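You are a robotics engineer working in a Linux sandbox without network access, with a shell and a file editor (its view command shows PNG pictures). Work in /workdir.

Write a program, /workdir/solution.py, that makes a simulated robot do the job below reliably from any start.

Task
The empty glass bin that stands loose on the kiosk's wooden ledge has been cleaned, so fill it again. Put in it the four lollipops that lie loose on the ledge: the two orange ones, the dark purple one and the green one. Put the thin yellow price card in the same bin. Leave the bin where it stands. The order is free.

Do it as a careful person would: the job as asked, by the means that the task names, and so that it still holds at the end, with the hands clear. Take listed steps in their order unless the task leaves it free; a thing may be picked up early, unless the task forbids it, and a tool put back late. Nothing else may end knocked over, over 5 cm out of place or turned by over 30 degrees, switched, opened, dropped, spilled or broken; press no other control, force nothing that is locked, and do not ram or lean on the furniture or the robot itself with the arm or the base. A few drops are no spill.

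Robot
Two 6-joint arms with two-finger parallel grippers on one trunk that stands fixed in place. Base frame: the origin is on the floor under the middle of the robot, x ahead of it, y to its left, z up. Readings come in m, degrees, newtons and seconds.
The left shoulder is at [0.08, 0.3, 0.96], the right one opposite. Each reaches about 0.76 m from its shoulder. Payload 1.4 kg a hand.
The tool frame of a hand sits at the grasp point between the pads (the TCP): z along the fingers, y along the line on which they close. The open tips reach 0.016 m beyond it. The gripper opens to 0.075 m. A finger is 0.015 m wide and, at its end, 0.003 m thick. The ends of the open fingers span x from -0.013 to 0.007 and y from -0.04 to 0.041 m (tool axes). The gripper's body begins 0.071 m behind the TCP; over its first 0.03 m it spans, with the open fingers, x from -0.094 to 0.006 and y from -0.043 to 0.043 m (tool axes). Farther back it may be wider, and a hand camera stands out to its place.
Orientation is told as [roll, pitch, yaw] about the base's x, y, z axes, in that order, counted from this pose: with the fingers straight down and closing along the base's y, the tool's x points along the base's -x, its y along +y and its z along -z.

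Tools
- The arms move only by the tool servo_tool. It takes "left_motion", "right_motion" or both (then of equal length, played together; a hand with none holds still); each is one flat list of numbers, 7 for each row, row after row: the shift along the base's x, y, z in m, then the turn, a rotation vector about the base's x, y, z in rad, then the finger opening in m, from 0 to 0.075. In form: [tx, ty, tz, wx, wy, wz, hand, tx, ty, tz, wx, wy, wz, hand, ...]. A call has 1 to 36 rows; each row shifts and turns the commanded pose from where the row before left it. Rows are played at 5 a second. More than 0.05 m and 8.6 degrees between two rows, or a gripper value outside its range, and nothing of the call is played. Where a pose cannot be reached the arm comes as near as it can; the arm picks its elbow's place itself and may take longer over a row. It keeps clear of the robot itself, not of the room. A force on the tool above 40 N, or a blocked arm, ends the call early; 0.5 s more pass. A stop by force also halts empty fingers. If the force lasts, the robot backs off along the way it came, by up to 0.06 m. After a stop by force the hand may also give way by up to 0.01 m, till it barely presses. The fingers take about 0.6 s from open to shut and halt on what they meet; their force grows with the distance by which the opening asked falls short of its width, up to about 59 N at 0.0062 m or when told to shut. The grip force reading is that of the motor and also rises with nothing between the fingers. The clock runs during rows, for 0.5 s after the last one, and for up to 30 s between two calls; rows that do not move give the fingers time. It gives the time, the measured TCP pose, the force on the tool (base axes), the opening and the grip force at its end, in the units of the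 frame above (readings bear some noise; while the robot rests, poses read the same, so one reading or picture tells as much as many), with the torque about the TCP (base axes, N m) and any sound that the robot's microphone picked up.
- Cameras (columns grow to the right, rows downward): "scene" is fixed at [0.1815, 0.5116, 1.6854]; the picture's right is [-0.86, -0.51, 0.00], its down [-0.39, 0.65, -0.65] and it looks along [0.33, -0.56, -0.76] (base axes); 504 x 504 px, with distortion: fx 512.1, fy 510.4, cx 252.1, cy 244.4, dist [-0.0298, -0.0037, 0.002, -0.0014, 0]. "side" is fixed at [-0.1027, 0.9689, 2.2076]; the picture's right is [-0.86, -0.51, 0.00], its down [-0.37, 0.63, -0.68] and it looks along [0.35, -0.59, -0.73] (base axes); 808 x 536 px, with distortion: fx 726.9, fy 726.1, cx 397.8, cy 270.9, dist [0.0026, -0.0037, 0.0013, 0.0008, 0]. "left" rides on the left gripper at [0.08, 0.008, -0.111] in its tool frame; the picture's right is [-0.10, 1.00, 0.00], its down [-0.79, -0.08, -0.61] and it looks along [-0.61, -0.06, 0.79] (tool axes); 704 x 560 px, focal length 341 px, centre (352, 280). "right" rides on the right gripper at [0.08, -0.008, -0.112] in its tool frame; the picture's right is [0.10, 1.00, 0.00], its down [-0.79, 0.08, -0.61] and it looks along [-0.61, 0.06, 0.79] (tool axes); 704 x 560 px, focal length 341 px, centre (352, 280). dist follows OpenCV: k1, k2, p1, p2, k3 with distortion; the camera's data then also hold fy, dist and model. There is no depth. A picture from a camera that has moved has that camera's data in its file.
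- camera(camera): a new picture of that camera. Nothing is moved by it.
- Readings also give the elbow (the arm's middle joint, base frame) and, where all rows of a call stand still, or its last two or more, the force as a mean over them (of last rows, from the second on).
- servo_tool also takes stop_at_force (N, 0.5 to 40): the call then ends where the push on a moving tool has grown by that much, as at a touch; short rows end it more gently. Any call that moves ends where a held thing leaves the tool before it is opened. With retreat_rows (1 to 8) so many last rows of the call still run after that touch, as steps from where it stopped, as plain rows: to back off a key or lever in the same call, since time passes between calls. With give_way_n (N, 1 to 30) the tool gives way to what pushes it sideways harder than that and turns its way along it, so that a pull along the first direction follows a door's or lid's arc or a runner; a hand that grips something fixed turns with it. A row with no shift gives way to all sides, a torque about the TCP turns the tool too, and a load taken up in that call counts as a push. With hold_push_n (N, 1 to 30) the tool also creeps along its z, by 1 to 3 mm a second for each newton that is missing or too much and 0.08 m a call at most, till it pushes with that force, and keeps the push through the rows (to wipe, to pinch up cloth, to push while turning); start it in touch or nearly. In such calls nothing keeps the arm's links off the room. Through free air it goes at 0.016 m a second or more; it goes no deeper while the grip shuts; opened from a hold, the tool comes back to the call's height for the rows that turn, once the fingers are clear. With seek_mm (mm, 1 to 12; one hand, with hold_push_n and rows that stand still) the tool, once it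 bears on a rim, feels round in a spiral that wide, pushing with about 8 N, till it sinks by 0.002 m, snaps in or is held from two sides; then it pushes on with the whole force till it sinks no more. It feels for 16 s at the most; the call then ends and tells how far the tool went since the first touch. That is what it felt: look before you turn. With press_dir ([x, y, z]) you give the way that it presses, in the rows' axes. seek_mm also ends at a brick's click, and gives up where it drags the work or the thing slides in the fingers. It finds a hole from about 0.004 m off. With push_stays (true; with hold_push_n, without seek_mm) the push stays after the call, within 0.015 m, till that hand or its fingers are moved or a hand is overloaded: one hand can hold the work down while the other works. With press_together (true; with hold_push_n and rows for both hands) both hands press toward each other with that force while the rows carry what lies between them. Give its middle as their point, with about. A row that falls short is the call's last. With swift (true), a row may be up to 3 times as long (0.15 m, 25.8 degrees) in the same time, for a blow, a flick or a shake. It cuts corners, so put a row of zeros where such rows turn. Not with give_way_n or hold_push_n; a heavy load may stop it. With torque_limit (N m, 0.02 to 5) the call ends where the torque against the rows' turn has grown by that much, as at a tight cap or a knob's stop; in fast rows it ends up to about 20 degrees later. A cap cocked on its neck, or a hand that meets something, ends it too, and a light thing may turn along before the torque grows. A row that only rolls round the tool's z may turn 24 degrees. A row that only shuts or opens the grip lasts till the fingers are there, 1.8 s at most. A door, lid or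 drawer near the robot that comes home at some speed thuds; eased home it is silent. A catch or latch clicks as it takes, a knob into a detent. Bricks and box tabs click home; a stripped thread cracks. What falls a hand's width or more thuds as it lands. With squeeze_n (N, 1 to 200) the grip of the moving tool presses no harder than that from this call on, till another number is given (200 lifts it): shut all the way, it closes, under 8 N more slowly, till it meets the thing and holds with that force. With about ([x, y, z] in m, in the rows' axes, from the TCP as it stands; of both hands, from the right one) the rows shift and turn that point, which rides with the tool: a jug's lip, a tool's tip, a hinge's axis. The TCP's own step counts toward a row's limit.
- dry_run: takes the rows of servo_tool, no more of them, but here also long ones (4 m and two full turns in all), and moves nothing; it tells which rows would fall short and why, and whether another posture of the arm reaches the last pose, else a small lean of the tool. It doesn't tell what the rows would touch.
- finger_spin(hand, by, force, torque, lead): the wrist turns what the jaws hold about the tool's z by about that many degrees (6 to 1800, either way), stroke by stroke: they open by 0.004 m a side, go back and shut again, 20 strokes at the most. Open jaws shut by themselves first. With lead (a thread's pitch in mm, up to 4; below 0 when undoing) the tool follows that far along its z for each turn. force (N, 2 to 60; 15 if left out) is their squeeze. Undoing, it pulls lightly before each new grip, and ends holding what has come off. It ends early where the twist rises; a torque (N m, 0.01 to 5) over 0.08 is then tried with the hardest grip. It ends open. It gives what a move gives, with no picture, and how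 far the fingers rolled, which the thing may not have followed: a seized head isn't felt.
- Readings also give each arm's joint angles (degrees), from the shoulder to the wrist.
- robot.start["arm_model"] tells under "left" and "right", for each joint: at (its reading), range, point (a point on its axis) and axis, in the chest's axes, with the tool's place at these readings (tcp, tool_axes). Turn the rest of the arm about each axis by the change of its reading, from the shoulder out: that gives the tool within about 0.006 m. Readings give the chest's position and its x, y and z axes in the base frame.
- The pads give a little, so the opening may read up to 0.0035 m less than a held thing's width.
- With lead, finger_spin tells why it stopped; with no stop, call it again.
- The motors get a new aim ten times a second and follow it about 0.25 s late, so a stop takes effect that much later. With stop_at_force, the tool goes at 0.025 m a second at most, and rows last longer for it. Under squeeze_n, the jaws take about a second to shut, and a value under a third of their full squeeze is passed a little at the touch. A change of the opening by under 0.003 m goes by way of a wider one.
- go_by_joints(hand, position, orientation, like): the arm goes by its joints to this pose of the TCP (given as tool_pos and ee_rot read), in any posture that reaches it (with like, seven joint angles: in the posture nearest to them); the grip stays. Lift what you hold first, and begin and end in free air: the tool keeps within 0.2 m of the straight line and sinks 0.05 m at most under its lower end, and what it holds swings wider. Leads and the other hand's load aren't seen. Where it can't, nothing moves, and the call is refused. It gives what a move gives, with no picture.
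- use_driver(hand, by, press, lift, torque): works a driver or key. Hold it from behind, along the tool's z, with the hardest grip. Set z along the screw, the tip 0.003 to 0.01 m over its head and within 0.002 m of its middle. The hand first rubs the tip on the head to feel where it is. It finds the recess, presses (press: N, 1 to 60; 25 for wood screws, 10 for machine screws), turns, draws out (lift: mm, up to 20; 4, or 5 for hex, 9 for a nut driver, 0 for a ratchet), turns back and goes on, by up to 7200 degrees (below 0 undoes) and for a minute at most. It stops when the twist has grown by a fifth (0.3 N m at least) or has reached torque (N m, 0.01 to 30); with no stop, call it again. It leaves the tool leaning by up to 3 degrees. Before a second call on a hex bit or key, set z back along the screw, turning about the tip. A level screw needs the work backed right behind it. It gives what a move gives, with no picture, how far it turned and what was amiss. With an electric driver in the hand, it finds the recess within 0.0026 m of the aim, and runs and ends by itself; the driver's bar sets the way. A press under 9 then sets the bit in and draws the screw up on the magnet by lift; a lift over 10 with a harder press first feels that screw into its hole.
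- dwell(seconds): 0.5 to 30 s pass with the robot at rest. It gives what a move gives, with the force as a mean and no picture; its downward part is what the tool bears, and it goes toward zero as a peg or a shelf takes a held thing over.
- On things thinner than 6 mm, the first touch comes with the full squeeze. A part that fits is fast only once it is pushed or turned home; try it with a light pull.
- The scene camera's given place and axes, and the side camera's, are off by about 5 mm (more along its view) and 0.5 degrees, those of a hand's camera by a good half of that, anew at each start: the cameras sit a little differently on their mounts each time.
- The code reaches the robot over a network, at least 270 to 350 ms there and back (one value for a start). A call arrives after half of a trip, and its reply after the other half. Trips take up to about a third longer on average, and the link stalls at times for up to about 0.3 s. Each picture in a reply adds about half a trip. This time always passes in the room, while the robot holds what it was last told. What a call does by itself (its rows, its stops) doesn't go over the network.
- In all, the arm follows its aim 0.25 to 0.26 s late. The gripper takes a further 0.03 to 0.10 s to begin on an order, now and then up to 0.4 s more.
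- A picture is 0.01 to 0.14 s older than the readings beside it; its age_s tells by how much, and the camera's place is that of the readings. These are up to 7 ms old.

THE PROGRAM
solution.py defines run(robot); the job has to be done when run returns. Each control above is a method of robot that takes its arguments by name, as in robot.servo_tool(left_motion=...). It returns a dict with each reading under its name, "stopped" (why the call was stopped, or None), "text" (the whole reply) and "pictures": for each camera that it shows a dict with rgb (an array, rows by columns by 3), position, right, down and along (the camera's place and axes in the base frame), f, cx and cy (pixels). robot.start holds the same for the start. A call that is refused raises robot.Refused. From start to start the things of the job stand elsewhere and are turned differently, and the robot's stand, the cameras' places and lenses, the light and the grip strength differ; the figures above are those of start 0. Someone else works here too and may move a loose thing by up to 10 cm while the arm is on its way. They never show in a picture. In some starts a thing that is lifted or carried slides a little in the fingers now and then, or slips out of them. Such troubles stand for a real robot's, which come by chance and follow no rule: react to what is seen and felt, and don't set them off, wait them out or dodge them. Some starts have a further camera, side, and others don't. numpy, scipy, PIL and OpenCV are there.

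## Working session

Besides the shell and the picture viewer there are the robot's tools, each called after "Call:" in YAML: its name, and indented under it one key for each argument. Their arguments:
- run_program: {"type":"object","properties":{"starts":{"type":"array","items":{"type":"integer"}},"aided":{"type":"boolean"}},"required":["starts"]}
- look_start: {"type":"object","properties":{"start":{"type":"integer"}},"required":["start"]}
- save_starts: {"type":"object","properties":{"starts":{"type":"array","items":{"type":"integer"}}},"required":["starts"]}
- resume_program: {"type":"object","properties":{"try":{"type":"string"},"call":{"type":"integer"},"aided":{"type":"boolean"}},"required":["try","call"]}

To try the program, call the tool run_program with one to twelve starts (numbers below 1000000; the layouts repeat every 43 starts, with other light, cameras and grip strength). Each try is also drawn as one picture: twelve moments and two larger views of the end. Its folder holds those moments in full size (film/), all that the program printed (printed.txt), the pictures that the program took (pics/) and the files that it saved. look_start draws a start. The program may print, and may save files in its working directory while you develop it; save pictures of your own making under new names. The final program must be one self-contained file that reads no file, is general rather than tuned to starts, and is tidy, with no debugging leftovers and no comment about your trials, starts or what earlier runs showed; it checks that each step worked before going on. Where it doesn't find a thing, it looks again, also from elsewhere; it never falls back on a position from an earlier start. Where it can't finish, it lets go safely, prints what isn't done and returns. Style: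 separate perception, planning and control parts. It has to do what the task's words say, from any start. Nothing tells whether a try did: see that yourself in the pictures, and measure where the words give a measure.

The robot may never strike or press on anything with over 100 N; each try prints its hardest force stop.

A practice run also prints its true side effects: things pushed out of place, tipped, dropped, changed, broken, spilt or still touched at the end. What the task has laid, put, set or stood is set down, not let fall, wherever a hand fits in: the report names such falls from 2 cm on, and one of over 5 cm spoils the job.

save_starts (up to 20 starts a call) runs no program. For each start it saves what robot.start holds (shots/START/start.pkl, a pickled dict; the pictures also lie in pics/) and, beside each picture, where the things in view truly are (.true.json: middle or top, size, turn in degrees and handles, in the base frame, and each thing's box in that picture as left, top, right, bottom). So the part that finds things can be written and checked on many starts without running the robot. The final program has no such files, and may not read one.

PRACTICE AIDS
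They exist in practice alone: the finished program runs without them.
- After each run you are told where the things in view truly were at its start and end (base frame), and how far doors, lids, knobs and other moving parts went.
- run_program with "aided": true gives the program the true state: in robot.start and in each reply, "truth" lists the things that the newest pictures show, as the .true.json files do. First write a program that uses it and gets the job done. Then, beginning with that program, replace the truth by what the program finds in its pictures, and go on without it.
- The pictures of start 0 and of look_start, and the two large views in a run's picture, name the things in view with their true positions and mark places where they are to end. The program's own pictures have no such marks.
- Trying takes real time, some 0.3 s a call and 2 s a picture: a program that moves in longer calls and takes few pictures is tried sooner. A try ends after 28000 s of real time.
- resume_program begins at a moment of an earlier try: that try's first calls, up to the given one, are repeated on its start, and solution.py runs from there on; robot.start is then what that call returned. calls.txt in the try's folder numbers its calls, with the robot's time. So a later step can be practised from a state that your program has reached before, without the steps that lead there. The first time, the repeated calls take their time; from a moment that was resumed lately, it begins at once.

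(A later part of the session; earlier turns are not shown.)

```bash
cd /workdir; f(){ grep -v "find bin\|PLAN\|card-in" runs/011_start$1/dbg.txt | sed 's/ [a-z]*([0-9 -]*)//g' | cut -c1-150; }; echo 51; f 51 | grep -v "find lolli" | sed -n '4,50p'; echo 55;  f 55 | grep -v "find lolli" | sed -n '4,66p'
```

```text
51
[c61 p28] find card 12 [ 0.583 -0.161  0.931  1.502] 0.67; next 0.46
[c69 p30] entered [-0.9 -0.4  0.4] [-0.1  0.3 -0. ] F [2.0, -0.2, 2.2] lows [-2, 0]
[c70 p30] grip left 0.03 25.9
[c75 p32] PUT -30/45/-9 3.0 [ 0.61  -0.006  0.953]
[c79 p32] entered [ 0.5  0.9 -0.7] [-0.  -0.1  0.1] F [-14.4, 7.4, -4.7] lows [2, 4, -1]
[c80 p32] release left 0.0367
[c93 p36] entered [-0.  -0.5  1.1] [0.  0.  0.1] F [-4.6, 1.8, -0.9] lows [3, -1, 1]
[c94 p36] grip left 0.027 27.1
[c99 p38] PUT -18/43/0 6.8 [0.602 0.016 0.967]
[c103 p38] entered [ 1.  -0.1  1.3] [-0.2 -0.2  0.1] F [-5.9, 3.3, -2.2] lows [-9, 0, 1]
[c104 p38] release left 0.0359
[c117 p42] entered [-0.2 -1.4  0.8] [ 0.1 -0.2  0.3] F [-5.0, 0.9, -0.6] lows [9, -4, 1]
[c118 p42] grip left 0.0272 26.2
[c123 p44] PUT -46/45/-20 7.9 [ 0.588 -0.012  0.964]
[c130 p44] entered [-0.5  1.2 -5.1] [0.4 0.6 0.2] F [-2.4, 1.1, 0.2] lows [-3, 1, 6, 5, 1, -5]
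[c131 p44] release left 0.0357
[c136 p46] PRINT Setback: a lollipop that was laid in the bin isn't seen there.
[c145 p48] entered [-0.1 -1.   1.4] [ 0.1 -0.1 -0. ] F [-12.7, -5.7, -2.4] lows [-3, 1, 1]
[c146 p48] grip right 0.0315 27.4
[c151 p50] PUT 56/54/-8 10.1 [ 0.613 -0.002  0.971]
[c158 p50] entered [1.4 1.9 6.6] [ 0.4 -0.9  0.1] F [-11.9, -3.9, -1.5] lows [1, 4, 6, 6, 6, 7]
[c159 p50] release right 0.0364
[c164 p52] DRAG left [ 0.583 -0.161  0.931  1.502] -38/70/0 1.2 o0.000 -38/70/0 0.0 [ 0.563 -0.153  0.942]
[c164 p52] DRAG right [ 0.583 -0.161  0.931  1.502] 11/41/0 0.7 o0.000 11/41/0 0.0 [ 0.566 -0.163  0.947]
[c168 p54] find card 2 next 0.53
[c168 p54] PRINT Setback: a card isn't where it was.
[c194 p66] find card 12 [ 0.584 -0.161  0.931  1.496] 0.73; next 0.41
[c194 p66] DRAG left [ 0.584 -0.161  0.931  1.496] -37/70/0 1.2 o0.000 -37/70/0 0.0 [ 0.563 -0.153  0.942]
[c194 p66] DRAG right [ 0.584 -0.161  0.931  1.496] 11/41/0 0.7 o0.000 11/41/0 0.0 [ 0.566 -0.163  0.947]
[c198 p68] find card 2 [ 0.581 -0.161  0.931  1.502] 0.62; next 0.17
[c198 p68] DRAG right [ 0.581 -0.161  0.931  1.502] 17/40/0 0.7 o0.000 17/40/0 0.0 [ 0.566 -0.164  0.947]
[c201 p68] entered [-0.3 -1.   0.5] [-0.3 -0.  -0. ] F [-1.7, 0.7, 0.5] lows [-2, 0]
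[c202 p68] press [ 594.6 -163.1  946.9] [6.5, 1.1, 3.3] 25 945 -25)
[c203 p68] rub [-0.012 -0.   ] [ 593.8 -162.2  947. ] [8.2, 0.6, 4.2] 25 945 -25)
[c204 p69] refine card 1 [ 0.588 -0.158  0.931  1.508] d [8.2 3.  0.  0.4] 0.47
[c205 p69] rub [-0.012 -0.001] [ 585.1 -162.7  946.2] [6.3, 1.2, 5.6] 25 945 -25)
[c206 p70] refine card 1 [ 0.587 -0.157  0.931  1.515] d [6.8 0.8 0.  0.4] 0.48
[c207 p70] rub [-0.012 -0.002] [ 575.6 -164.3  945.6] [5.3, 0.1, 4.4] 25 945 -25)
[c208 p71] refine card 1 [ 0.585 -0.158  0.931  1.515] d [8.2 1.5 0.  0. ] 0.47
[c209 p71] rub [-0.012 -0.002] [ 566.  -165.7  946.1] [6.2, 1.1, 5.7] 25 945 -25)
[c210 p72] refine card 1 [ 0.584 -0.158  0.931  1.502] d [ 7.9  0.8  0.  -0.7] 0.44
[c211 p72] rub [-0.012 -0.001] [ 556.2 -166.5  944.8] [4.2, 0.5, 5.6] 25 945 -25)
[c212 p73] refine card 1 [ 0.583 -0.158  0.931  1.502] d [9.  0.8 0.  0. ] 0.40
[c213 p73] rub [-0.012 -0.002] [ 544.7 -167.1  944.1] [3.9, 0.2, 4.8] 25 945 -25)
[c214 p74] refine card 1 [ 0.579 -0.158  0.931  1.508] d [7.5 0.8 0.  0.4] 0.39
[c215 p74] rub [0.011 0.002] [ 553.7 -164.7  944.3] [-2.9, -0.5, 4.9] 25 945 -25)
[c216 p74] ease_off [ 540.1 -168.2  944.9] [-3.1, -0.9, -0.9] 25 945 -25)
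55
[c61 p28] find card 12 [ 0.623 -0.148  0.931  0.187] 0.73; next 0.49
[c69 p30] entered [-1.4  0.5 -0.5] [0.2 0.5 0. ] F [-0.5, -0.2, 2.1] lows [2, -1]
[c70 p30] grip left 0.0272 25.7
[c75 p32] PUT -16/40/-12 4.0 [0.606 0.05  0.954]
[c81 p32] entered [ 0.9 -0.6  0.4] [-0.1 -0.3  0.1] F [6.3, -3.4, 2.8] lows [-3, 5, 4, -2, 0]
[c82 p32] release left 0.0358
[c95 p36] entered [-1.   0.7 -0.3] [-0.   0.2 -0.1] F [11.3, 0.9, 2.3] lows [5, -3, 0]
[c96 p36] grip left 0.0274 26.8
[c101 p38] PUT -10/40/-6 8.2 [0.592 0.065 0.969]
[c105 p38] entered [-0.6 -0.7  1.3] [-0.2 -0.1 -0.1] F [7.5, -4.5, 3.5] lows [2, 2, 1]
[c106 p38] release left 0.036
[c122 p42] entered [ 0.5 -3.6  1.7] [-0.3 -0.   0.1] F [4.1, -3.0, 0.2] lows [-8, 6, 4, 2, 2, 2]
[c123 p42] grip left 0.0279 26.3
[c128 p44] PUT -3/64/-1 5.6 [0.66  0.061 0.955]
[c131 p44] entered [-0.2  1.3  1.1] [ 0.  -0.1 -0. ] F [-5.8, 2.6, -0.6] lows [4, 1]
[c132 p44] release left 0.0361
[c147 p48] entered [ 1.3 -0.6 -0.5] [-0.1 -0.3  0. ] F [-6.9, 1.6, -0.7] lows [10, -7, -1, 3, 0]
[c148 p48] grip left 0.03 27.0
[c153 p50] PUT -57/61/22 9.3 [0.644 0.037 0.963]
[c160 p50] entered [-0.1  0.4 -1.5] [-0.2  0.2 -0.1] F [0.6, 0.0, -1.6] lows [-14, 4, -1, -1, -2, -2]
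[c161 p50] release left 0.0363
[c166 p52] PRINT Setback: a lollipop that was laid in the bin isn't seen there.
[c191 p64] find card 12 [ 0.623 -0.148  0.931  0.193] 0.71; next 0.45
[c217 p76] find card 12 [ 0.622 -0.147  0.931  0.181] 0.72; next 0.52
[c217 p76] DRAG left [ 0.622 -0.147  0.931  0.181] -30/75/-30 2.1 o0.000 -30/75/-30 0.0 [ 0.579 -0.138  0.942]
[c217 p76] DRAG right [ 0.622 -0.147  0.931  0.181] -1/47/0 1.1 o0.000 -1/47/0 0.0 [ 0.581 -0.146  0.946]
[c221 p78] find card 2 [ 0.623 -0.147  0.931  0.187] 0.80; next 0.00
[c221 p78] DRAG right [ 0.623 -0.147  0.931  0.187] -4/48/0 1.2 o0.000 -4/48/0 0.0 [ 0.581 -0.146  0.946]
[c225 p78] entered [ 0.9  0.5 -1.3] [-0.  -0.2  0. ] F [7.6, 3.3, 1.4] lows [0, 2, -1]
[c226 p78] press [ 640.1 -143.8  946.1] [5.8, 3.1, 3.8] 0 86 946 136)
[c227 p78] rub [-0.012  0.   ] [ 634.5 -144.4  944.9] [4.8, 0.9, 3.5] 0 86 946 136)
[c228 p79] refine card 1 [ 0.616 -0.148  0.931  0.187] d [-1.1 -0.4  0.   0. ] 0.56
[c229 p79] rub [-0.012  0.   ] [ 627.2 -145.   945.4] [5.3, 1.2, 5.3] 0 86 946 136)
[c230 p80] refine card 1 [ 0.611 -0.149  0.931  0.193] d [2.6 0.4 0.  0.4] 0.46
[c231 p80] rub [-0.012  0.001] [ 617.4 -142.4  944.3] [7.4, 2.1, 5.4] 0 86 946 136)
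[c232 p81] refine card 1 [ 0.607 -0.148  0.931  0.162] d [ 6.  -1.9  0.  -1.8] 0.38
[c233 p81] rub [-0.012  0.   ] [ 608.2 -142.4  943.6] [3.7, 1.3, 5.3] 0 86 946 136)
[c234 p82] refine card 1 [ 0.602 -0.149  0.931  0.187] d [ 3.8 -1.5  0.   1.4] 0.36
[c235 p82] rub [-0.012  0.001] [ 597.6 -139.5  944.2] [4.5, 0.6, 5.4] 0 86 946 136)
[c236 p83] refine card 1 [ 0.586 -0.15   0.931  0.137] d [-4.9 -3.4  0.  -2.9] 0.22
[c237 p83] rub [0.009 0.001] [ 600.9 -139.3  943.8] [-3.2, -2.1, 4.6] 0 86 946 136)
[c238 p83] ease_off [ 591.  -142.8  945.5] [-2.3, -0.9, 1.0] 0 86 946 136)
[c243 p85] find card 2 [ 0.622 -0.147  0.931  0.181] 0.81; next 0.00
[c243 p85] PRINT Setback: a card isn't where it was.
[c269 p97] find card 12 [ 0.622 -0.146  0.931  0.187] 0.73; next 0.52
[c269 p97] DRAG left [ 0.622 -0.146  0.931  0.187] -31/75/-27 2.1 o0.000 -31/75/-27 0.0 [ 0.579 -0.137  0.942]
[c269 p97] DRAG right [ 0.622 -0.146  0.931  0.187] -2/47/0 1.1 o0.000 -2/47/0 0.0 [ 0.581 -0.145  0.946]
[c273 p99] find card 2 [ 0.623 -0.148  0.931  0.181] 0.74; next 0.00
[c273 p99] DRAG right [ 0.623 -0.148  0.931  0.181] -3/48/0 1.3 o0.000 -3/48/0 0.0 [ 0.581 -0.146  0.946]
[c277 p99] entered [-0.4  1.  -1.3] [-0.   0.1  0. ] F [3.5, 1.6, -0.4] lows [0, -4, -1]
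[c278 p99] press [ 639.7 -143.3  946.8] [7.2, 2.9, 3.0] 0 86 946 136)
[c279 p99] rub [-0.012  0.   ] [ 634.6 -144.3  945.1] [5.3, 1.2, 3.1] 0 86 946 136)
[c280 p100] refine card 1 [ 0.616 -0.148  0.931  0.187] d [-2.2  1.5  0.   0.4] 0.55
[c281 p100] rub [-0.012  0.   ] [ 625.9 -143.5  945.3] [5.8, 1.4, 4.5] 0 86 946 136)
[c282 p101] refine card 1 [ 0.611 -0.148  0.931  0.193] d [ 4.1 -1.1  0.   0.4] 0.48
[c283 p101] rub [-0.012  0.001] [ 617.  -142.5  945.2] [7.0, 1.6, 5.2] 0 86 946 136)
[c284 p102] refine card 1 [ 0.606 -0.147  0.931  0.162] d [ 4.1 -0.4  0.  -1.8] 0.35
[c285 p102] rub [-0.012  0.   ] [ 606.3 -141.2  944.1] [5.5, 1.8, 5.5] 0 86 946 136)
[c286 p103] refine card 1 [ 0.6   -0.146  0.931  0.087] d [ 4.1  0.   0.  -4.3] 0.29
[c287 p103] rub [0.007 0.   ] [ 608.5 -140.1  943.6] [-4.1, -1.7, 4.4] 0 86 946 136)
[c288 p103] ease_off [ 598.3 -143.9  945.9] [-2.2, -1.2, -0.2] 0 86 946 136)
[c293 p105] find card 2 [ 0.623 -0.147  0.931  0.181] 0.78; next 0.00
[c293 p105] DRAG right [ 0.623 -0.147  0.931  0.181] -6/48/0 1.2 o0.000 -6/48/0 0.0 [ 0.581 -0.146  0.946]
```

```bash
cd /workdir; ls; wc -l src/*.py; cat build.sh; cat src/a_geometry.py src/b_views.py
```

```text
build.sh
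dev
pics
runs
shots
solution.py
src
start0
v
  206 src/a_geometry.py
  184 src/b_views.py
  292 src/c_things.py
  390 src/d_plan.py
  127 src/e_control.py
  270 src/f_job.py
 1469 total
#!/bin/bash
cd /workdir; cat src/*.py dev/rec.py "$@" > solution.py; python -m py_compile solution.py; rm -rf __pycache__
"""Fill the loose glass bin on the kiosk's ledge with four lollipops and the price card.

Parts: geometry and kinematics, perception, planning, control, and the job itself.
Lengths are in m and poses are 4 x 4 matrices. Angles are in rad, except where a
hand's attitude is given as (azimuth, tilt, roll) in degrees.
"""
import itertools
from dataclasses import dataclass, field
from functools import cached_property

import cv2
import numpy as np
from scipy.ndimage import maximum_filter
from scipy.spatial.transform import Rotation

HANDS = ("left", "right")
SIDE = {"left": 1.0, "right": -1.0}
WIDE_OPEN = 0.075


# ======================================================================================
# Geometry and kinematics
# ======================================================================================

UP = np.array([0.0, 0.0, 1.0])
FINGERS_DOWN = np.diag([-1.0, 1.0, -1.0])


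def turn(axis, angle):
    """Rotation matrices about the axis 0, 1 or 2, for an array of angles."""
    angle = np.asarray(angle, float)
    i, j = (axis + 1) % 3, (axis + 2) % 3
    matrix = np.zeros(angle.shape + (3, 3))
    matrix[..., axis, axis] = 1.0
    matrix[..., i, i] = matrix[..., j, j] = np.cos(angle)
    matrix[..., j, i] = np.sin(angle)
    matrix[..., i, j] = -np.sin(angle)
    return matrix


def make_pose(rotation, position):
    rotation, position = np.asarray(rotation, float), np.asarray(position, float)
    pose = np.zeros(np.broadcast_shapes(rotation.shape[:-2], position.shape[:-1]) + (4, 4))
    pose[..., :3, :3], pose[..., :3, 3], pose[..., 3, 3] = rotation, position, 1.0
    return pose


def attitude(azimuth, tilt, roll=0.0):
    """Fingers leaning `tilt` from straight down toward `azimuth`, rolled about themselves."""
    return (turn(2, np.radians(azimuth)) @ turn(1, -np.radians(tilt))
            @ FINGERS_DOWN @ turn(2, np.radians(roll)))


def place_points(pose, points):
    """Points (..., n, 3) given in a pose's frame, in the frame that the pose is given in."""
    pose = pose.astype(points.dtype)
    placed = pose[..., :3, :3] @ np.swapaxes(points, -1, -2)
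    placed += pose[..., :3, 3:]
    return np.swapaxes(placed, -1, -2)


def in_frame(frame, points):
    """The reverse of `place_points`."""
    return place_points(np.linalg.inv(frame), points)


def shifted(pose, shift):
    return make_pose(pose[..., :3, :3], pose[..., :3, 3] + shift)


def nudged(pose, step):
    """The pose shifted by step[:3] and turned about its own origin by step[3:]."""
    return make_pose(Rotation.from_rotvec(step[3:]).as_matrix() @ pose[:3, :3], pose[:3, 3] + step[:3])


def step_between(start, end):
    """The step with which `nudged` takes one pose to the other."""
    spin = Rotation.from_matrix(end[:3, :3] @ start[:3, :3].T).as_rotvec()
    return np.concatenate([end[:3, 3] - start[:3, 3], spin])


def straight_line(start, end, count):
    """`count` poses evenly on the way, the last of them `end`."""
    step = step_between(start, end)
    return np.array([nudged(start, step * (i + 1) / count) for i in range(count)])


def unit(vectors):
    return vectors / np.maximum(np.linalg.norm(vectors, axis=-1, keepdims=True), 1e-12)


def heading(angle):
    angle = np.asarray(angle, float)
    return np.stack([np.cos(angle), np.sin(angle), np.zeros_like(angle)], -1)


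def grid(*axes):
    """Every combination of the axes' values, one in each row."""
    return np.stack(np.meshgrid(*axes, indexing="ij"), -1).reshape(-1, len(axes))


def slope(function, at, step=1e-5):
    """The Jacobian of a function, by differences."""
    base = function(at)
    return np.stack([(function(at + step * axis) - base) / step for axis in np.eye(len(at))], -1)


def tool_reading(reply, hand):
    spin = Rotation.from_euler("xyz", reply[f"{hand}_ee_rot"], degrees=True).as_matrix()
    return make_pose(spin @ FINGERS_DOWN, reply[f"{hand}_tool_pos"])


def camera_reading(picture):
    axes = np.stack([picture["right"], picture["down"], picture["along"]], 1)
    return make_pose(Rotation.from_matrix(axes).as_matrix(), picture["position"])


class Arm:
    """One arm's kinematics, and how its true poses differ from the ones it reads.

    The joints are base yaw, shoulder, elbow bend, wrist pitch, wrist yaw and roll.
    `errors` holds six joint offsets, a shift and turn of the arm's base, and a shift
    and turn of the camera on the hand. `levelling` squares the true poses with the ledge.
    """

    ERROR_SPREAD = np.concatenate([np.radians([1.0, 1.0, 1.0, 3.5, 3.5, 3.5]), [0.012] * 3,
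                                   np.radians([0.5] * 3), [0.003] * 3, np.radians([0.3] * 3)])
    MOVING = [0, 1, 3, 4, 5, 6]
    LEAST_BEND = np.radians(12.0)

    def __init__(self, start, hand):
        model = start["arm_model"][hand]
        points = np.array(model["point"])[self.MOVING]
        tcp, tool_axes = np.array(model["tcp"]), np.array(model["tool_axes"])
        roll_axis = tool_axes[2]
        wrist = points[5] + roll_axis * (roll_axis @ (points[4] - points[5]))
        self.hand = hand
        self.base = np.array([*points[0, :2], points[1, 2]]) + start["chest position"]
        self.shoulder_out = np.linalg.norm(points[1, :2] - points[0, :2])
        self.links = np.linalg.norm(np.diff([points[1], points[2], points[3], wrist], axis=0), axis=1)
        self.tcp_from_wrist = tool_axes @ (tcp - wrist)
        self.errors, self.levelling = np.zeros(18), np.eye(4)
        self.mount = np.linalg.inv(tool_reading(start, hand)) @ camera_reading(start["pictures"][hand])

        upper, fore = unit(points[2] - points[1]), unit(points[3] - points[2])
        self.elbow_zero = np.radians(model["at"][3]) - np.arccos(upper @ fore)
        given = make_pose(tool_axes.T, tcp + start["chest position"])
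        axes = slope(lambda joints: step_between(given, self.pose(joints))[3:], self.joints(given)).T
        self.senses = np.sign((axes * np.array(model["axis"])[self.MOVING]).sum(1))
        self.zeros = self.joints(given) - self.senses * np.radians(model["at"])[self.MOVING]
        self.limits = np.sort((self.zeros + self.senses * np.radians(model["range"])[self.MOVING].T).T)
        self.limits[0] = np.radians([-90.0, 90.0])
        self.limits[2, 0] = self.LEAST_BEND

    def read(self, reply):
        return self.zeros + self.senses * np.radians(reply[f"{self.hand}_joint angles"])[self.MOVING]

    def skeleton(self, joints):
        """The elbow, the wrist's pitch joint and the wrist's middle, for joints (..., 6)."""
        lean = np.cumsum(joints[..., 1:4], -1) + [0.0, 0.0, self.elbow_zero]
        out = self.shoulder_out + np.cumsum(self.links * np.sin(lean), -1)
        rise = np.cumsum(self.links * np.cos(lean), -1)
        return self.base + out[..., None] * heading(joints[..., :1]) + rise[..., None] * UP

    def pose(self, joints):
        pitch = joints[..., 1:4].sum(-1) + self.elbow_zero
        rotation = (turn(2, joints[..., 0]) @ turn(1, pitch)
                    @ turn(0, joints[..., 4]) @ turn(2, joints[..., 5]))
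        return make_pose(rotation, self.skeleton(joints)[..., 2, :] + rotation @ self.tcp_from_wrist)

    def joints(self, pose):
        """Joint angles for poses (..., 4, 4); a pose too far away gets a straight elbow."""
        wrist = pose[..., :3, 3] - pose[..., :3, :3] @ self.tcp_from_wrist - self.base
        yaw = np.arctan2(wrist[..., 1], wrist[..., 0])
        local = turn(2, -yaw) @ pose[..., :3, :3]
        pitch = np.arctan2(local[..., 0, 2], local[..., 2, 2]) % (2 * np.pi)
        upper, fore, last = self.links
        out = np.hypot(wrist[..., 0], wrist[..., 1]) - self.shoulder_out - last * np.sin(pitch)
        rise = wrist[..., 2] - last * np.cos(pitch)
        bend = np.arccos(np.clip((out ** 2 + rise ** 2 - upper ** 2 - fore ** 2) / (2 * upper * fore), -1, 1))
        shoulder = np.arctan2(out, rise) - np.arctan2(fore * np.sin(bend), upper + fore * np.cos(bend))
        return np.stack([yaw, shoulder, bend, pitch - shoulder - bend - self.elbow_zero,
                         -np.arcsin(np.clip(local[..., 1, 2], -1, 1)),
                         np.arctan2(local[..., 1, 0], local[..., 1, 1])], -1)

    def base_error(self, errors):
        rotation = Rotation.from_rotvec(errors[9:12]).as_matrix()
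        return self.levelling @ make_pose(rotation, self.base + errors[6:9] - rotation @ self.base)

    def true_pose(self, joints, errors=None):
        """Where the tool truly is when the arm reads these joint angles."""
        errors = self.errors if errors is None else errors
        return self.base_error(errors) @ self.pose(joints + errors[:6])

    def true_mount(self, errors=None):
        return nudged(self.mount, (self.errors if errors is None else errors)[12:])

    def joints_for(self, pose):
        """The joint readings at which the tool truly has these poses."""
        return self.joints(np.linalg.inv(self.base_error(self.errors)) @ pose) - self.errors[:6]

    def slack(self, pose):
        """How far the joint nearest to its end stays from it, for true poses; below 0 out of reach."""
        joints = self.joints_for(pose)
        missing = np.linalg.norm((self.true_pose(joints) - pose)[..., :3, 3], axis=-1)
        return np.minimum(joints - self.limits[:, 0], self.limits[:, 1] - joints).min(-1) - 10 * missing


# ======================================================================================
# Perception: pictures and self-calibration
# ======================================================================================

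# Corners of one finger in the tool frame, with y counted outward from its pad.
FINGER = np.array([[0.006, 0.0, 0.016], [-0.005, 0.0, 0.016], [0.006, 0.003, 0.016], [-0.005, 0.003, 0.016],
                   [0.007, 0.0, -0.070], [0.007, 0.029, -0.062], [0.007, 0.029, -0.070],
                   [-0.090, 0.0, -0.062], [-0.090, 0.029, -0.062], [-0.090, 0.029, -0.070]])
FINGERTIP = np.array([0.0046, 0.0022, 0.016])
PALM = grid([-0.094, 0.008], [-0.05, 0.05], [-0.100, -0.061])


def finger_points(points, opening, side):
    """Points of one finger in the tool frame, for the finger on that side of y."""
    return (points + [0.0, opening / 2, 0.0]) * [1.0, side, 1.0]


class View:
    """A picture from a hand's camera, with the best estimate of where it was taken."""

    def __init__(self, picture, arm, opening):
        self.arm, self.opening = arm, opening
        self.rgb = np.ascontiguousarray(picture["rgb"])
        self.focal = float(picture["f"])
        self.centre = np.array([picture["cx"], picture["cy"]]) - 0.5
        self.joints = arm.joints(camera_reading(picture) @ np.linalg.inv(arm.mount))
        self.wobble = np.zeros(6)
        self.locate()

    def predicted(self, errors):
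        return self.arm.true_pose(self.joints, errors) @ self.arm.true_mount(errors)

    def locate(self):
        self.pose = nudged(self.predicted(self.arm.errors), self.wobble)
        self.tool = self.pose @ np.linalg.inv(self.arm.true_mount())
        self.clear = np.ones(self.rgb.shape[:2], np.uint8)
        for part in (finger_points(FINGER, self.opening, 1), finger_points(FINGER, self.opening, -1), PALM):
            corners = self.project(place_points(self.tool, part))[0]
            cv2.fillConvexPoly(self.clear, cv2.convexHull(corners.astype(np.int32)), 0)
        self.clear = cv2.erode(self.clear, np.ones((5, 5), np.uint8))

    @property
    def position(self):
        return self.pose[:3, 3]

    @cached_property
    def cues(self):
        return colour_cues(self.rgb)

    def project(self, points, pose=None):
        """Pixels and depths of points (..., 3)."""
        pose = self.pose if pose is None else pose
        local = (points - pose[:3, 3]) @ pose[:3, :3]
        depth = np.maximum(local[..., 2], 1e-3)
        return self.centre + self.focal * local[..., :2] / depth[..., None], depth

    def rays(self, pixels):
        flat = (pixels - self.centre) / self.focal
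        return unit(np.concatenate([flat, np.ones_like(flat[..., :1])], -1)) @ self.pose[:3, :3].T

    def sees(self, pixels):
        """1 where the pixel is in the picture and not behind the hand's own fingers."""
        return sample(self.clear, pixels, cv2.INTER_NEAREST).astype(np.float32)


def sample(image, pixels, how=cv2.INTER_LINEAR):
    """An image's values at pixels (..., 2); 0 outside it."""
    flat = np.clip(pixels.reshape(-1, 2), -1e4, 1e4).astype(np.float32)
    width = 4096
    padded = np.concatenate([flat, np.zeros((width - len(flat) % width, 2), np.float32)])
    values = cv2.remap(image, padded.reshape(-1, width, 2), None, how)
    return values.reshape((-1,) + image.shape[2:])[:len(flat)].reshape(pixels.shape[:-1] + image.shape[2:])


def landmarks(view):
    """Pixels and descriptors of the distinctive spots in a view."""
    grey = cv2.cvtColor(view.rgb, cv2.COLOR_RGB2GRAY)
    spots, codes = cv2.SIFT_create(1500, contrastThreshold=0.02).detectAndCompute(
        grey, cv2.erode(view.clear, np.ones((13, 13), np.uint8)))
    return np.array([spot.pt for spot in spots]) - 0.25, np.sqrt(codes / (codes.sum(1, keepdims=True) + 1e-9))


def match_landmarks(codes_a, codes_b):
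    """Indices of the spots that are clearly each other's best match."""
    distance = np.sqrt(np.maximum(2 - 2 * codes_a @ codes_b.T, 0))
    rows, best = np.arange(len(codes_a)), distance.argmin(1)
    mutual = distance.argmin(0)[best] == rows
    nearest = distance[rows, best]
    distance[rows, best] = np.inf
    good = mutual & (nearest < 0.75 * distance.min(1))
    return rows[good], best[good]


def find_fingertips(views):
    """The open fingertips (tool frame) with their pixels: they alone stay the same in all views."""
    stack = np.log(np.array([cv2.GaussianBlur(view.rgb, (0, 0), 0.7) for view in views], np.float32) + 12)
    light = stack.mean(-1, keepdims=True)
    change = np.sqrt((stack - light).var(0).sum(-1)) + 0.3 * light[..., 0].std(0)
    found = []
    for side in (1, -1):
        tip = finger_points(FINGERTIP, WIDE_OPEN, side)
        column, row = views[0].project(tip, views[0].arm.mount)[0].astype(int) - [28, 24]
        patch = change[row:row + 58, column:column + 56]
        still = (patch < (np.percentile(patch, 8) + np.median(patch)) / 2).astype(np.uint8)
        labels = cv2.connectedComponents(cv2.morphologyEx(still, cv2.MORPH_OPEN, np.ones((3, 3))))[1]
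        if labels[-1].any():
            rows, columns = np.nonzero(labels == np.bincount(labels[-1][labels[-1] > 0]).argmax())
            found.append((tip, np.array([column + columns[rows < rows.min() + 3].mean(), row + rows.min() - 0.5])))
    return found


class Calibration:
    """Finds both arms' errors from spots that are seen in several views."""

    WOBBLE = np.array([0.0008] * 3 + [np.radians(0.15)] * 3)

    def __init__(self, arms, views):
        self.arms, self.views = list(arms.values()), views
        self.fingertips = [find_fingertips([view for view in views if view.arm is arm]) for arm in self.arms]
        spots = [landmarks(view) for view in views]
        self.pairs = []
        for i, j in itertools.combinations(range(len(views)), 2):
            a, b = match_landmarks(spots[i][1], spots[j][1])
            if len(a) >= 10:
                self.pairs.append((i, j, spots[i][0][a], spots[j][0][b]))

    def solve(self):
        """Fits the errors; gives the share of matched spots that then agree."""
        for tolerance in np.repeat([0.05, 0.025, 0.012, 0.006, 0.003, 0.002], 3):
            misses = self.improve(tolerance)
        return float(np.mean(np.abs(misses) < 0.004))

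    def improve(self, tolerance):
        """One Gauss-Newton step on the arms' errors and each view's own small wobble."""
        count = len(self.views)
        hessian, gradient, misses = self.ray_equations(tolerance)
        to_poses = np.zeros((6 * count, 36 + 6 * count))
        to_poses[:, 36:] = np.eye(6 * count)
        for i, view in enumerate(self.views):
            first, now = 18 * self.arms.index(view.arm), view.predicted(view.arm.errors)
            to_poses[6 * i:6 * i + 6, first:first + 18] = slope(
                lambda errors: step_between(now, view.predicted(errors)), view.arm.errors)
        state = np.concatenate([arm.errors for arm in self.arms] + [view.wobble for view in self.views])
        stiffness = np.concatenate([Arm.ERROR_SPREAD] * 2 + [self.WOBBLE] * count) ** -2.0
        hessian = to_poses.T @ hessian @ to_poses + np.diag(stiffness)
        gradient = to_poses.T @ gradient + stiffness * state
        for k, arm in enumerate(self.arms):
            own = slice(18 * k, 18 * k + 18)
            for tip, pixel in self.fingertips[k]:
                def off(errors):
                    return self.views[0].project(tip, arm.true_mount(errors))[0] - pixel
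                miss, jacobian = off(arm.errors), slope(off, arm.errors)
                weight = 1 / (1 + miss @ miss / (1500 * tolerance) ** 2)
                hessian[own, own] += weight * jacobian.T @ jacobian
                gradient[own] += weight * jacobian.T @ miss
        state = state - np.linalg.solve(hessian, gradient)
        for k, arm in enumerate(self.arms):
            arm.errors = state[18 * k:18 * k + 18]
        for view, wobble in zip(self.views, state[36:].reshape(-1, 6)):
            view.wobble = wobble
            view.locate()
        return misses

    def ray_equations(self, tolerance):
        """Normal equations, in the views' poses, for the rays to one spot to meet."""
        size = 6 * len(self.views)
        hessian, gradient, misses = np.zeros((size, size)), np.zeros(size), []
        for i, j, pixels_a, pixels_b in self.pairs:
            a, b = self.views[i].rays(pixels_a), self.views[j].rays(pixels_b)
            baseline = self.views[j].position - self.views[i].position
            along = unit(baseline)
            normal, turn_a, turn_b = np.cross(a, b), np.cross(b, along), np.cross(along, a)
            scale = np.sqrt((turn_a ** 2 + turn_b ** 2).sum(1) + 1e-4)
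            miss = normal @ along / scale
            by_shift = (normal - np.outer(normal @ along, along)) / np.linalg.norm(baseline)
            jacobian = np.hstack([-by_shift, np.cross(a, turn_a), by_shift, np.cross(b, turn_b)]) / scale[:, None]
            weight = (1 + (miss / tolerance) ** 2) ** -2 / (2 * tolerance) ** 2
            both = np.r_[6 * i:6 * i + 6, 6 * j:6 * j + 6]
            hessian[np.ix_(both, both)] += jacobian.T @ (jacobian * weight[:, None])
            gradient[both] += jacobian.T @ (miss * weight)
            misses.append(miss)
        return hessian, gradient, np.concatenate(misses)
```

```bash
cd /workdir; cat src/c_things.py
```

```text
# ======================================================================================
# Perception: the things on the ledge
# ======================================================================================

LEDGE_TOP = 0.93
LEDGE_DEPTH = 0.189
LEDGE_THICKNESS = 0.018
LEDGE_FREE_LENGTH = 0.61
HEAD_RADIUS = 0.0145
STICK_LENGTH = 0.0855
STICK_SLOPE = 0.145
STICK_AXIS = turn(1, STICK_SLOPE)[:, 0]
BIN_OUTER = np.array([0.160, 0.120])
BIN_WALL = 0.005
BIN_HEIGHT = 0.065
BIN_FLOOR = 0.004
CARD_SIZE = np.array([0.100, 0.070])
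GRIPPER_PATCH = np.s_[440:540, 260:440]
BIN_AREA = np.array([[0.42, -0.25], [0.78, 0.25]])


def ramp(values, zero, one):
    return np.clip((values - zero) / (one - zero), 0.0, 1.0)


def thin_lines(image):
    """What stands out from its surroundings as a thin line."""
    disc = cv2.getStructuringElement(cv2.MORPH_ELLIPSE, (17, 17))
    return cv2.morphologyEx(image, cv2.MORPH_TOPHAT, disc)


def colour_cues(rgb):
    """For each pixel, from 0 to 1, how much it looks like each material."""
    smooth = cv2.GaussianBlur(rgb.astype(np.float32), (0, 0), 0.6)
    grey = np.median(smooth[GRIPPER_PATCH], axis=(0, 1)) + 5
    light = np.log(smooth * (grey.mean() / grey) + 10)
    red, yellow = light[..., 0] - light[..., 1], light[..., 1] - light[..., 2]
    wood = red > min(0.55, np.percentile(red, 95))
    bright = light[..., 1] - np.percentile(light[..., 1][wood], 80)
    detail = np.linalg.norm(cv2.morphologyEx(light, cv2.MORPH_GRADIENT, np.ones((5, 5))), axis=-1)
    green = ramp(red, 0.05, -0.1) * ramp(yellow, 0.1, 0.3) * ramp(bright, 0.0, 0.4)
    warm = ramp(red, -0.1, 0.05) * ramp(yellow - red, 0.5, 0.25) * ramp(bright + np.maximum(red, 0), -0.3, 0.1)
    cues = {
        "wrapper": np.maximum(green, warm),
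        "blue": ramp(red + yellow, -0.15, -0.4),
        "print": ramp(detail, 0.15, 0.5),
        "stick": ramp(thin_lines(ramp(yellow - 0.6 * np.maximum(red, 0), -0.2, 0.7)), 0.08, 0.45),
        "glass": ramp(thin_lines(-red), 0.03, 0.3) * ramp(red, 0.25, 0.0),
        "card": ramp(bright, 0.3, 0.9) * ramp(np.abs(red), 0.5, 0.15) * ramp(yellow, 0.8, 0.5),
    }
    cues["paper"] = ramp(cues["card"], 0.6, 0.9)
    cues = {name: cv2.GaussianBlur(cue.astype(np.float32), (0, 0), 1.0) for name, cue in cues.items()}
    return {**cues, "light": light}


def read_cue(view, cue, points):
    """A cue's values at points (..., 3), and their weights: none where hidden, more where near."""
    pixels, depth = view.project(points)
    return sample(view.cues[cue], pixels), view.sees(pixels) * np.minimum(0.25 / depth, 1.5) ** 2


def read_contrast(view, points, across, full):
    """How much the colour changes from one side of the points to the other, with weights."""
    (one, weights), (other, too) = (read_cue(view, "light", points + side * across) for side in (1, -1))
    return np.minimum(np.linalg.norm(one - other, axis=-1) / full, 1.0), np.minimum(weights, too)


def frame_of(places):
    """Poses for places given as (x, y, z, yaw)."""
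    return make_pose(turn(2, places[..., 3]), places[..., :3])


def outline(size, height, count=10):
    """Points round a level rectangle."""
    along = (np.arange(count) + 0.5) / count - 0.5
    flat = np.vstack([grid(along, [-0.5, 0.5]), grid([-0.5, 0.5], along)]) * size
    return np.column_stack([flat, np.full(len(flat), height)])


@dataclass
class Shape:
    """How a kind of thing looks: cues expected (weight above 0) or not at points in its own frame."""
    name: str
    height: float
    half_turns: int
    least_certainty: float
    layers: list

    def score(self, views, frames):
        total = 0.0
        for cue, weight, points in self.layers:
            spots = place_points(frames, points)
            total = total + weight * weighted_mean([read_cue(view, cue, spots) for view in views])
        return total

    def certainty(self, views, frame):
        return self.score(views, frame)

    def overlap(self, one, other):
        return np.linalg.norm(one.position - other.position) < 0.06


class LollipopShape(Shape):
    """A lollipop, with its frame in the middle of its head and x along its stick."""

    HEAD = np.vstack([radius * heading(np.arange(8) * np.pi / 4) for radius in (0.005, 0.010)])
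    STICK = np.outer(np.linspace(0.032, 0.082, 14), STICK_AXIS)
    RING = heading(np.arange(24) * np.pi / 12)[:, :2]

    def __init__(self):
        super().__init__("lollipop", HEAD_RADIUS, 2, 0.42, [
            ("print", 0.4, self.HEAD), ("print", -0.3, 0.025 * heading(np.linspace(0.8, 5.5, 14))),
            ("stick", 0.6, self.STICK), ("stick", -0.5, np.vstack([self.STICK + [0, y, 0] for y in (-0.01, 0.01)]))])

    def readings(self, views, frames):
        """For each view: the ball's outline, the colours within it, the stick and what lies beside that."""
        middle, stick = frames[..., None, :3, 3], place_points(frames, self.STICK)
        for view in views:
            across = unit(np.cross(middle - view.position, UP))
            ring = self.RING @ np.concatenate([across, unit(np.cross(across, middle - view.position))], -2)
            aside = 0.007 * unit(np.cross(stick - view.position, stick - middle))
            yield (read_contrast(view, middle + HEAD_RADIUS * ring, 0.0015 * ring, 0.6),
                   read_cue(view, "wrapper", middle + 0.009 * ring), read_cue(view, "stick", stick),
                   read_cue(view, "stick", np.concatenate([stick + aside, stick - aside], -2)))

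    def score(self, views, frames):
        rim, wrapper, stick, beside = map(weighted_mean, zip(*self.readings(views, frames)))
        return rim + 0.3 * wrapper + 0.6 * stick - 0.3 * beside

    def certainty(self, views, frame):
        """High only with an outline all round, a wrapper's colours within it and a stick that stands out."""
        rims, *others = zip(*self.readings(views, frame))
        wrapper, stick, beside = map(weighted_mean, others)
        arcs = weighted_mean([(values.reshape(6, 4), weights.reshape(6, 4)) for values, weights in rims])
        return np.sqrt(np.sort(arcs)[:3].mean() * max(stick - beside, 0.0) * wrapper)

    def overlap(self, one, other):
        sticks = place_points(one.frame, self.STICK)[:, None] - place_points(other.frame, self.STICK)
        shared = np.mean(np.linalg.norm(sticks, axis=-1).min(1) < 0.004)
        return shared > 0.4 or np.linalg.norm(one.position - other.position) < 0.024


def weighted_mean(readings):
    """The mean over several views' (values, weights) and their last axis; little seen counts less."""
    total = sum((values * weights).mean(-1) for values, weights in readings)
    return total / np.maximum(sum(weights.mean(-1) for _, weights in readings), 0.35)


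BIN = Shape("bin", 0.0, 1, 0.38, [
    ("glass", 0.6, outline(BIN_OUTER - BIN_WALL, BIN_HEIGHT - 0.001)),
    ("glass", 0.2, grid(*np.outer(BIN_OUTER - BIN_WALL, [-0.5, 0.5]), np.linspace(0.01, 0.055, 5))),
    ("glass", 0.2, outline(BIN_OUTER - BIN_WALL, 0.002))])
CARD = Shape("card", 0.001, 1, 0.55, [
    ("card", 1.0, np.vstack([outline(CARD_SIZE - gap, 0.0) for gap in (0.002, 0.007)])),
    ("card", -1.0, np.vstack([outline(CARD_SIZE + gap, 0.0) for gap in (0.002, 0.007)]))])
CARD_IN_BIN = Shape("card", 0.025, 1, 0.78, [
    ("paper", 1.0, grid(np.linspace(-0.04, 0.04, 9), np.linspace(-0.02, 0.02, 5), [0.0]))])
LOLLIPOP = LollipopShape()


@dataclass(eq=False)
class Thing:
    shape: Shape
    place: np.ndarray
    certainty: float

    @property
    def position(self):
        return self.place[:3]

    @property
    def frame(self):
        return frame_of(self.place)


def climb(score, start, steps):
    """The values near `start` with the best score; a step of 0 holds a value."""
    moves = grid(*[[0.0, -step, step] if step else [0.0] for step in steps])
    best, scale = np.array(start, float), 1.0
    for _ in range(30):
        scores = score(best + scale * moves)
        best = best + scale * moves[scores.argmax()]
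        scale = scale if scores.argmax() else scale / 2
        if scale < 0.1:
            break
    return best


def refine(shape, views, place, free_height=False):
    steps = [0.003, 0.003, 0.003 * free_height, 0.05]
    place = climb(lambda places: shape.score(views, frame_of(places)), place, steps)
    return Thing(shape, place, float(shape.certainty(views, frame_of(place))))


def likely_places(shape, views, area, floor, count):
    """The places in an area where a shape's template best fits the views, seen from above."""
    cell, reach = 0.003, 35
    xs, ys = (np.arange(low - reach * cell, high + reach * cell, cell) for low, high in area.T)
    yaws = np.radians(np.arange(0, 180 * shape.half_turns, 5))
    fits = np.zeros((len(yaws), len(xs), len(ys)), np.float32)
    for cue, weight, points in shape.layers:
        plane = grid(xs, ys, [floor + shape.height + points[:, 2].mean()])[:, None]
        plan = weighted_mean([read_cue(view, cue, plane) for view in views]).reshape(len(xs), len(ys))
        plan = cv2.GaussianBlur(plan.astype(np.float32), (0, 0), 0.6)
        for fit, yaw in zip(fits, yaws):
            kernel = np.zeros((2 * reach + 1,) * 2, np.float32)
            cells = np.rint(points @ turn(2, yaw).T / cell).astype(int) + reach
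            np.add.at(kernel, (cells[:, 0], cells[:, 1]), weight / len(points))
            fit += cv2.filter2D(plan, -1, kernel)
    peaks = fits == maximum_filter(fits, (9, 7, 7), mode="wrap")
    cells = np.argwhere(peaks[:, reach:-reach, reach:-reach]) + [0, reach, reach]
    turned, i, j = cells[np.argsort(-fits[tuple(cells.T)])[:4 * count]].T
    places = np.column_stack([xs[i], ys[j], np.full(len(i), floor + shape.height), yaws[turned]])
    nearby = grid(*[[0.0, -0.003, 0.003]] * 2, [0.0], [0.0, -0.05, 0.05])
    scores = shape.score(views, frame_of(places[:, None] + nearby)).max(1)
    return places[np.argsort(-scores)[:count]]


def find(shape, views, area, floor=LEDGE_TOP, free_height=False, tries=4):
    """The things of a shape that the views show in an area, the clearest first."""
    found = [refine(shape, views, place, free_height) for place in likely_places(shape, views, area, floor, tries)]
    kept = []
    for thing in sorted(found, key=lambda thing: -thing.certainty):
        if thing.certainty > shape.least_certainty and not any(shape.overlap(thing, other) for other in kept):
            kept.append(thing)
    return kept


@dataclass
class Ledge:
    """The ledge's front edge (x) and the side of the carton that ends its free part on the right (y)."""
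    front: float
    right_end: float

    @property
    def area(self):
        return np.array([[self.front - 0.01, self.right_end],
                         [self.front + LEDGE_DEPTH + 0.01, self.right_end + LEDGE_FREE_LENGTH]])


def level_on(bin_, views):
    """The small shift and turn after which the bin stands upright on a ledge at LEDGE_TOP."""
    def leaning(values):
        return make_pose(turn(0, values[..., 4]) @ turn(1, values[..., 5]) @ turn(2, values[..., 3]), values[..., :3])

    best = climb(lambda values: BIN.score(views, leaning(values)), [*bin_.place, 0, 0], [0.001] * 3 + [0.01] * 3)
    return frame_of(np.array([best[0], best[1], LEDGE_TOP, best[3]])) @ np.linalg.inv(leaning(best))


def find_front_edge(views):
    """The x and yaw of the ledge's front, from its three long edges and the plain wood between them."""
    lines = [(0.0, 0.0, 1.0), (0.0, -LEDGE_THICKNESS, 1.0), (LEDGE_DEPTH, 0.0, 1.0),
             (0.0, -LEDGE_THICKNESS / 2, -1.0), (0.008, 0.0, -1.0), (LEDGE_DEPTH - 0.008, 0.0, -1.0)]

    def score(values):
        frames = make_pose(turn(2, values[:, 1]), values[:, :1] * [1.0, 0.0, 0.0] + LEDGE_TOP * UP)
        total = 0.0
        for behind, height, weight in lines:
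            points = place_points(frames, grid([behind], np.linspace(-0.24, 0.24, 33), [height]))
            total = total + weight * weighted_mean([read_contrast(
                view, points, 0.0012 * unit(np.cross(points - view.position, [0, 1, 0])), 0.25) for view in views])
        return total

    guesses = grid(np.arange(0.40, 0.62, 0.002), np.radians(np.arange(-3.0, 3.1, 1.0)))
    return climb(score, guesses[score(guesses).argmax()], [0.001, 0.008])


def find_right_end(views, front):
    """The y of the blue carton's side."""
    ys = np.arange(-0.10, -0.42, -0.002)
    faces = grid(ys, front + np.linspace(0.03, 0.15, 13), LEDGE_TOP + np.linspace(0.015, 0.03, 4))
    faces = faces[:, [1, 0, 2]].reshape(len(ys), -1, 3)
    blue = weighted_mean([read_cue(view, "blue", faces) for view in views])
    return ys[np.argmax(blue > 0.5 * blue.max())]


def square_up(arms, views, change):
    """Moves the frame of the true poses by a small change."""
    for arm in arms.values():
        arm.levelling = change @ arm.levelling
    for view in views:
        view.locate()


def measure_ledge(arms, views, bin_):
    """Squares the true poses with the ledge and measures it."""
    square_up(arms, views, level_on(bin_, views))
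    front, yaw = find_front_edge(views)
    square_up(arms, views, frame_of(np.array([front, 0, 0, 0])) @ np.linalg.inv(frame_of(np.array([front, 0, 0, yaw]))))
    return Ledge(front, find_right_end(views, front))
```

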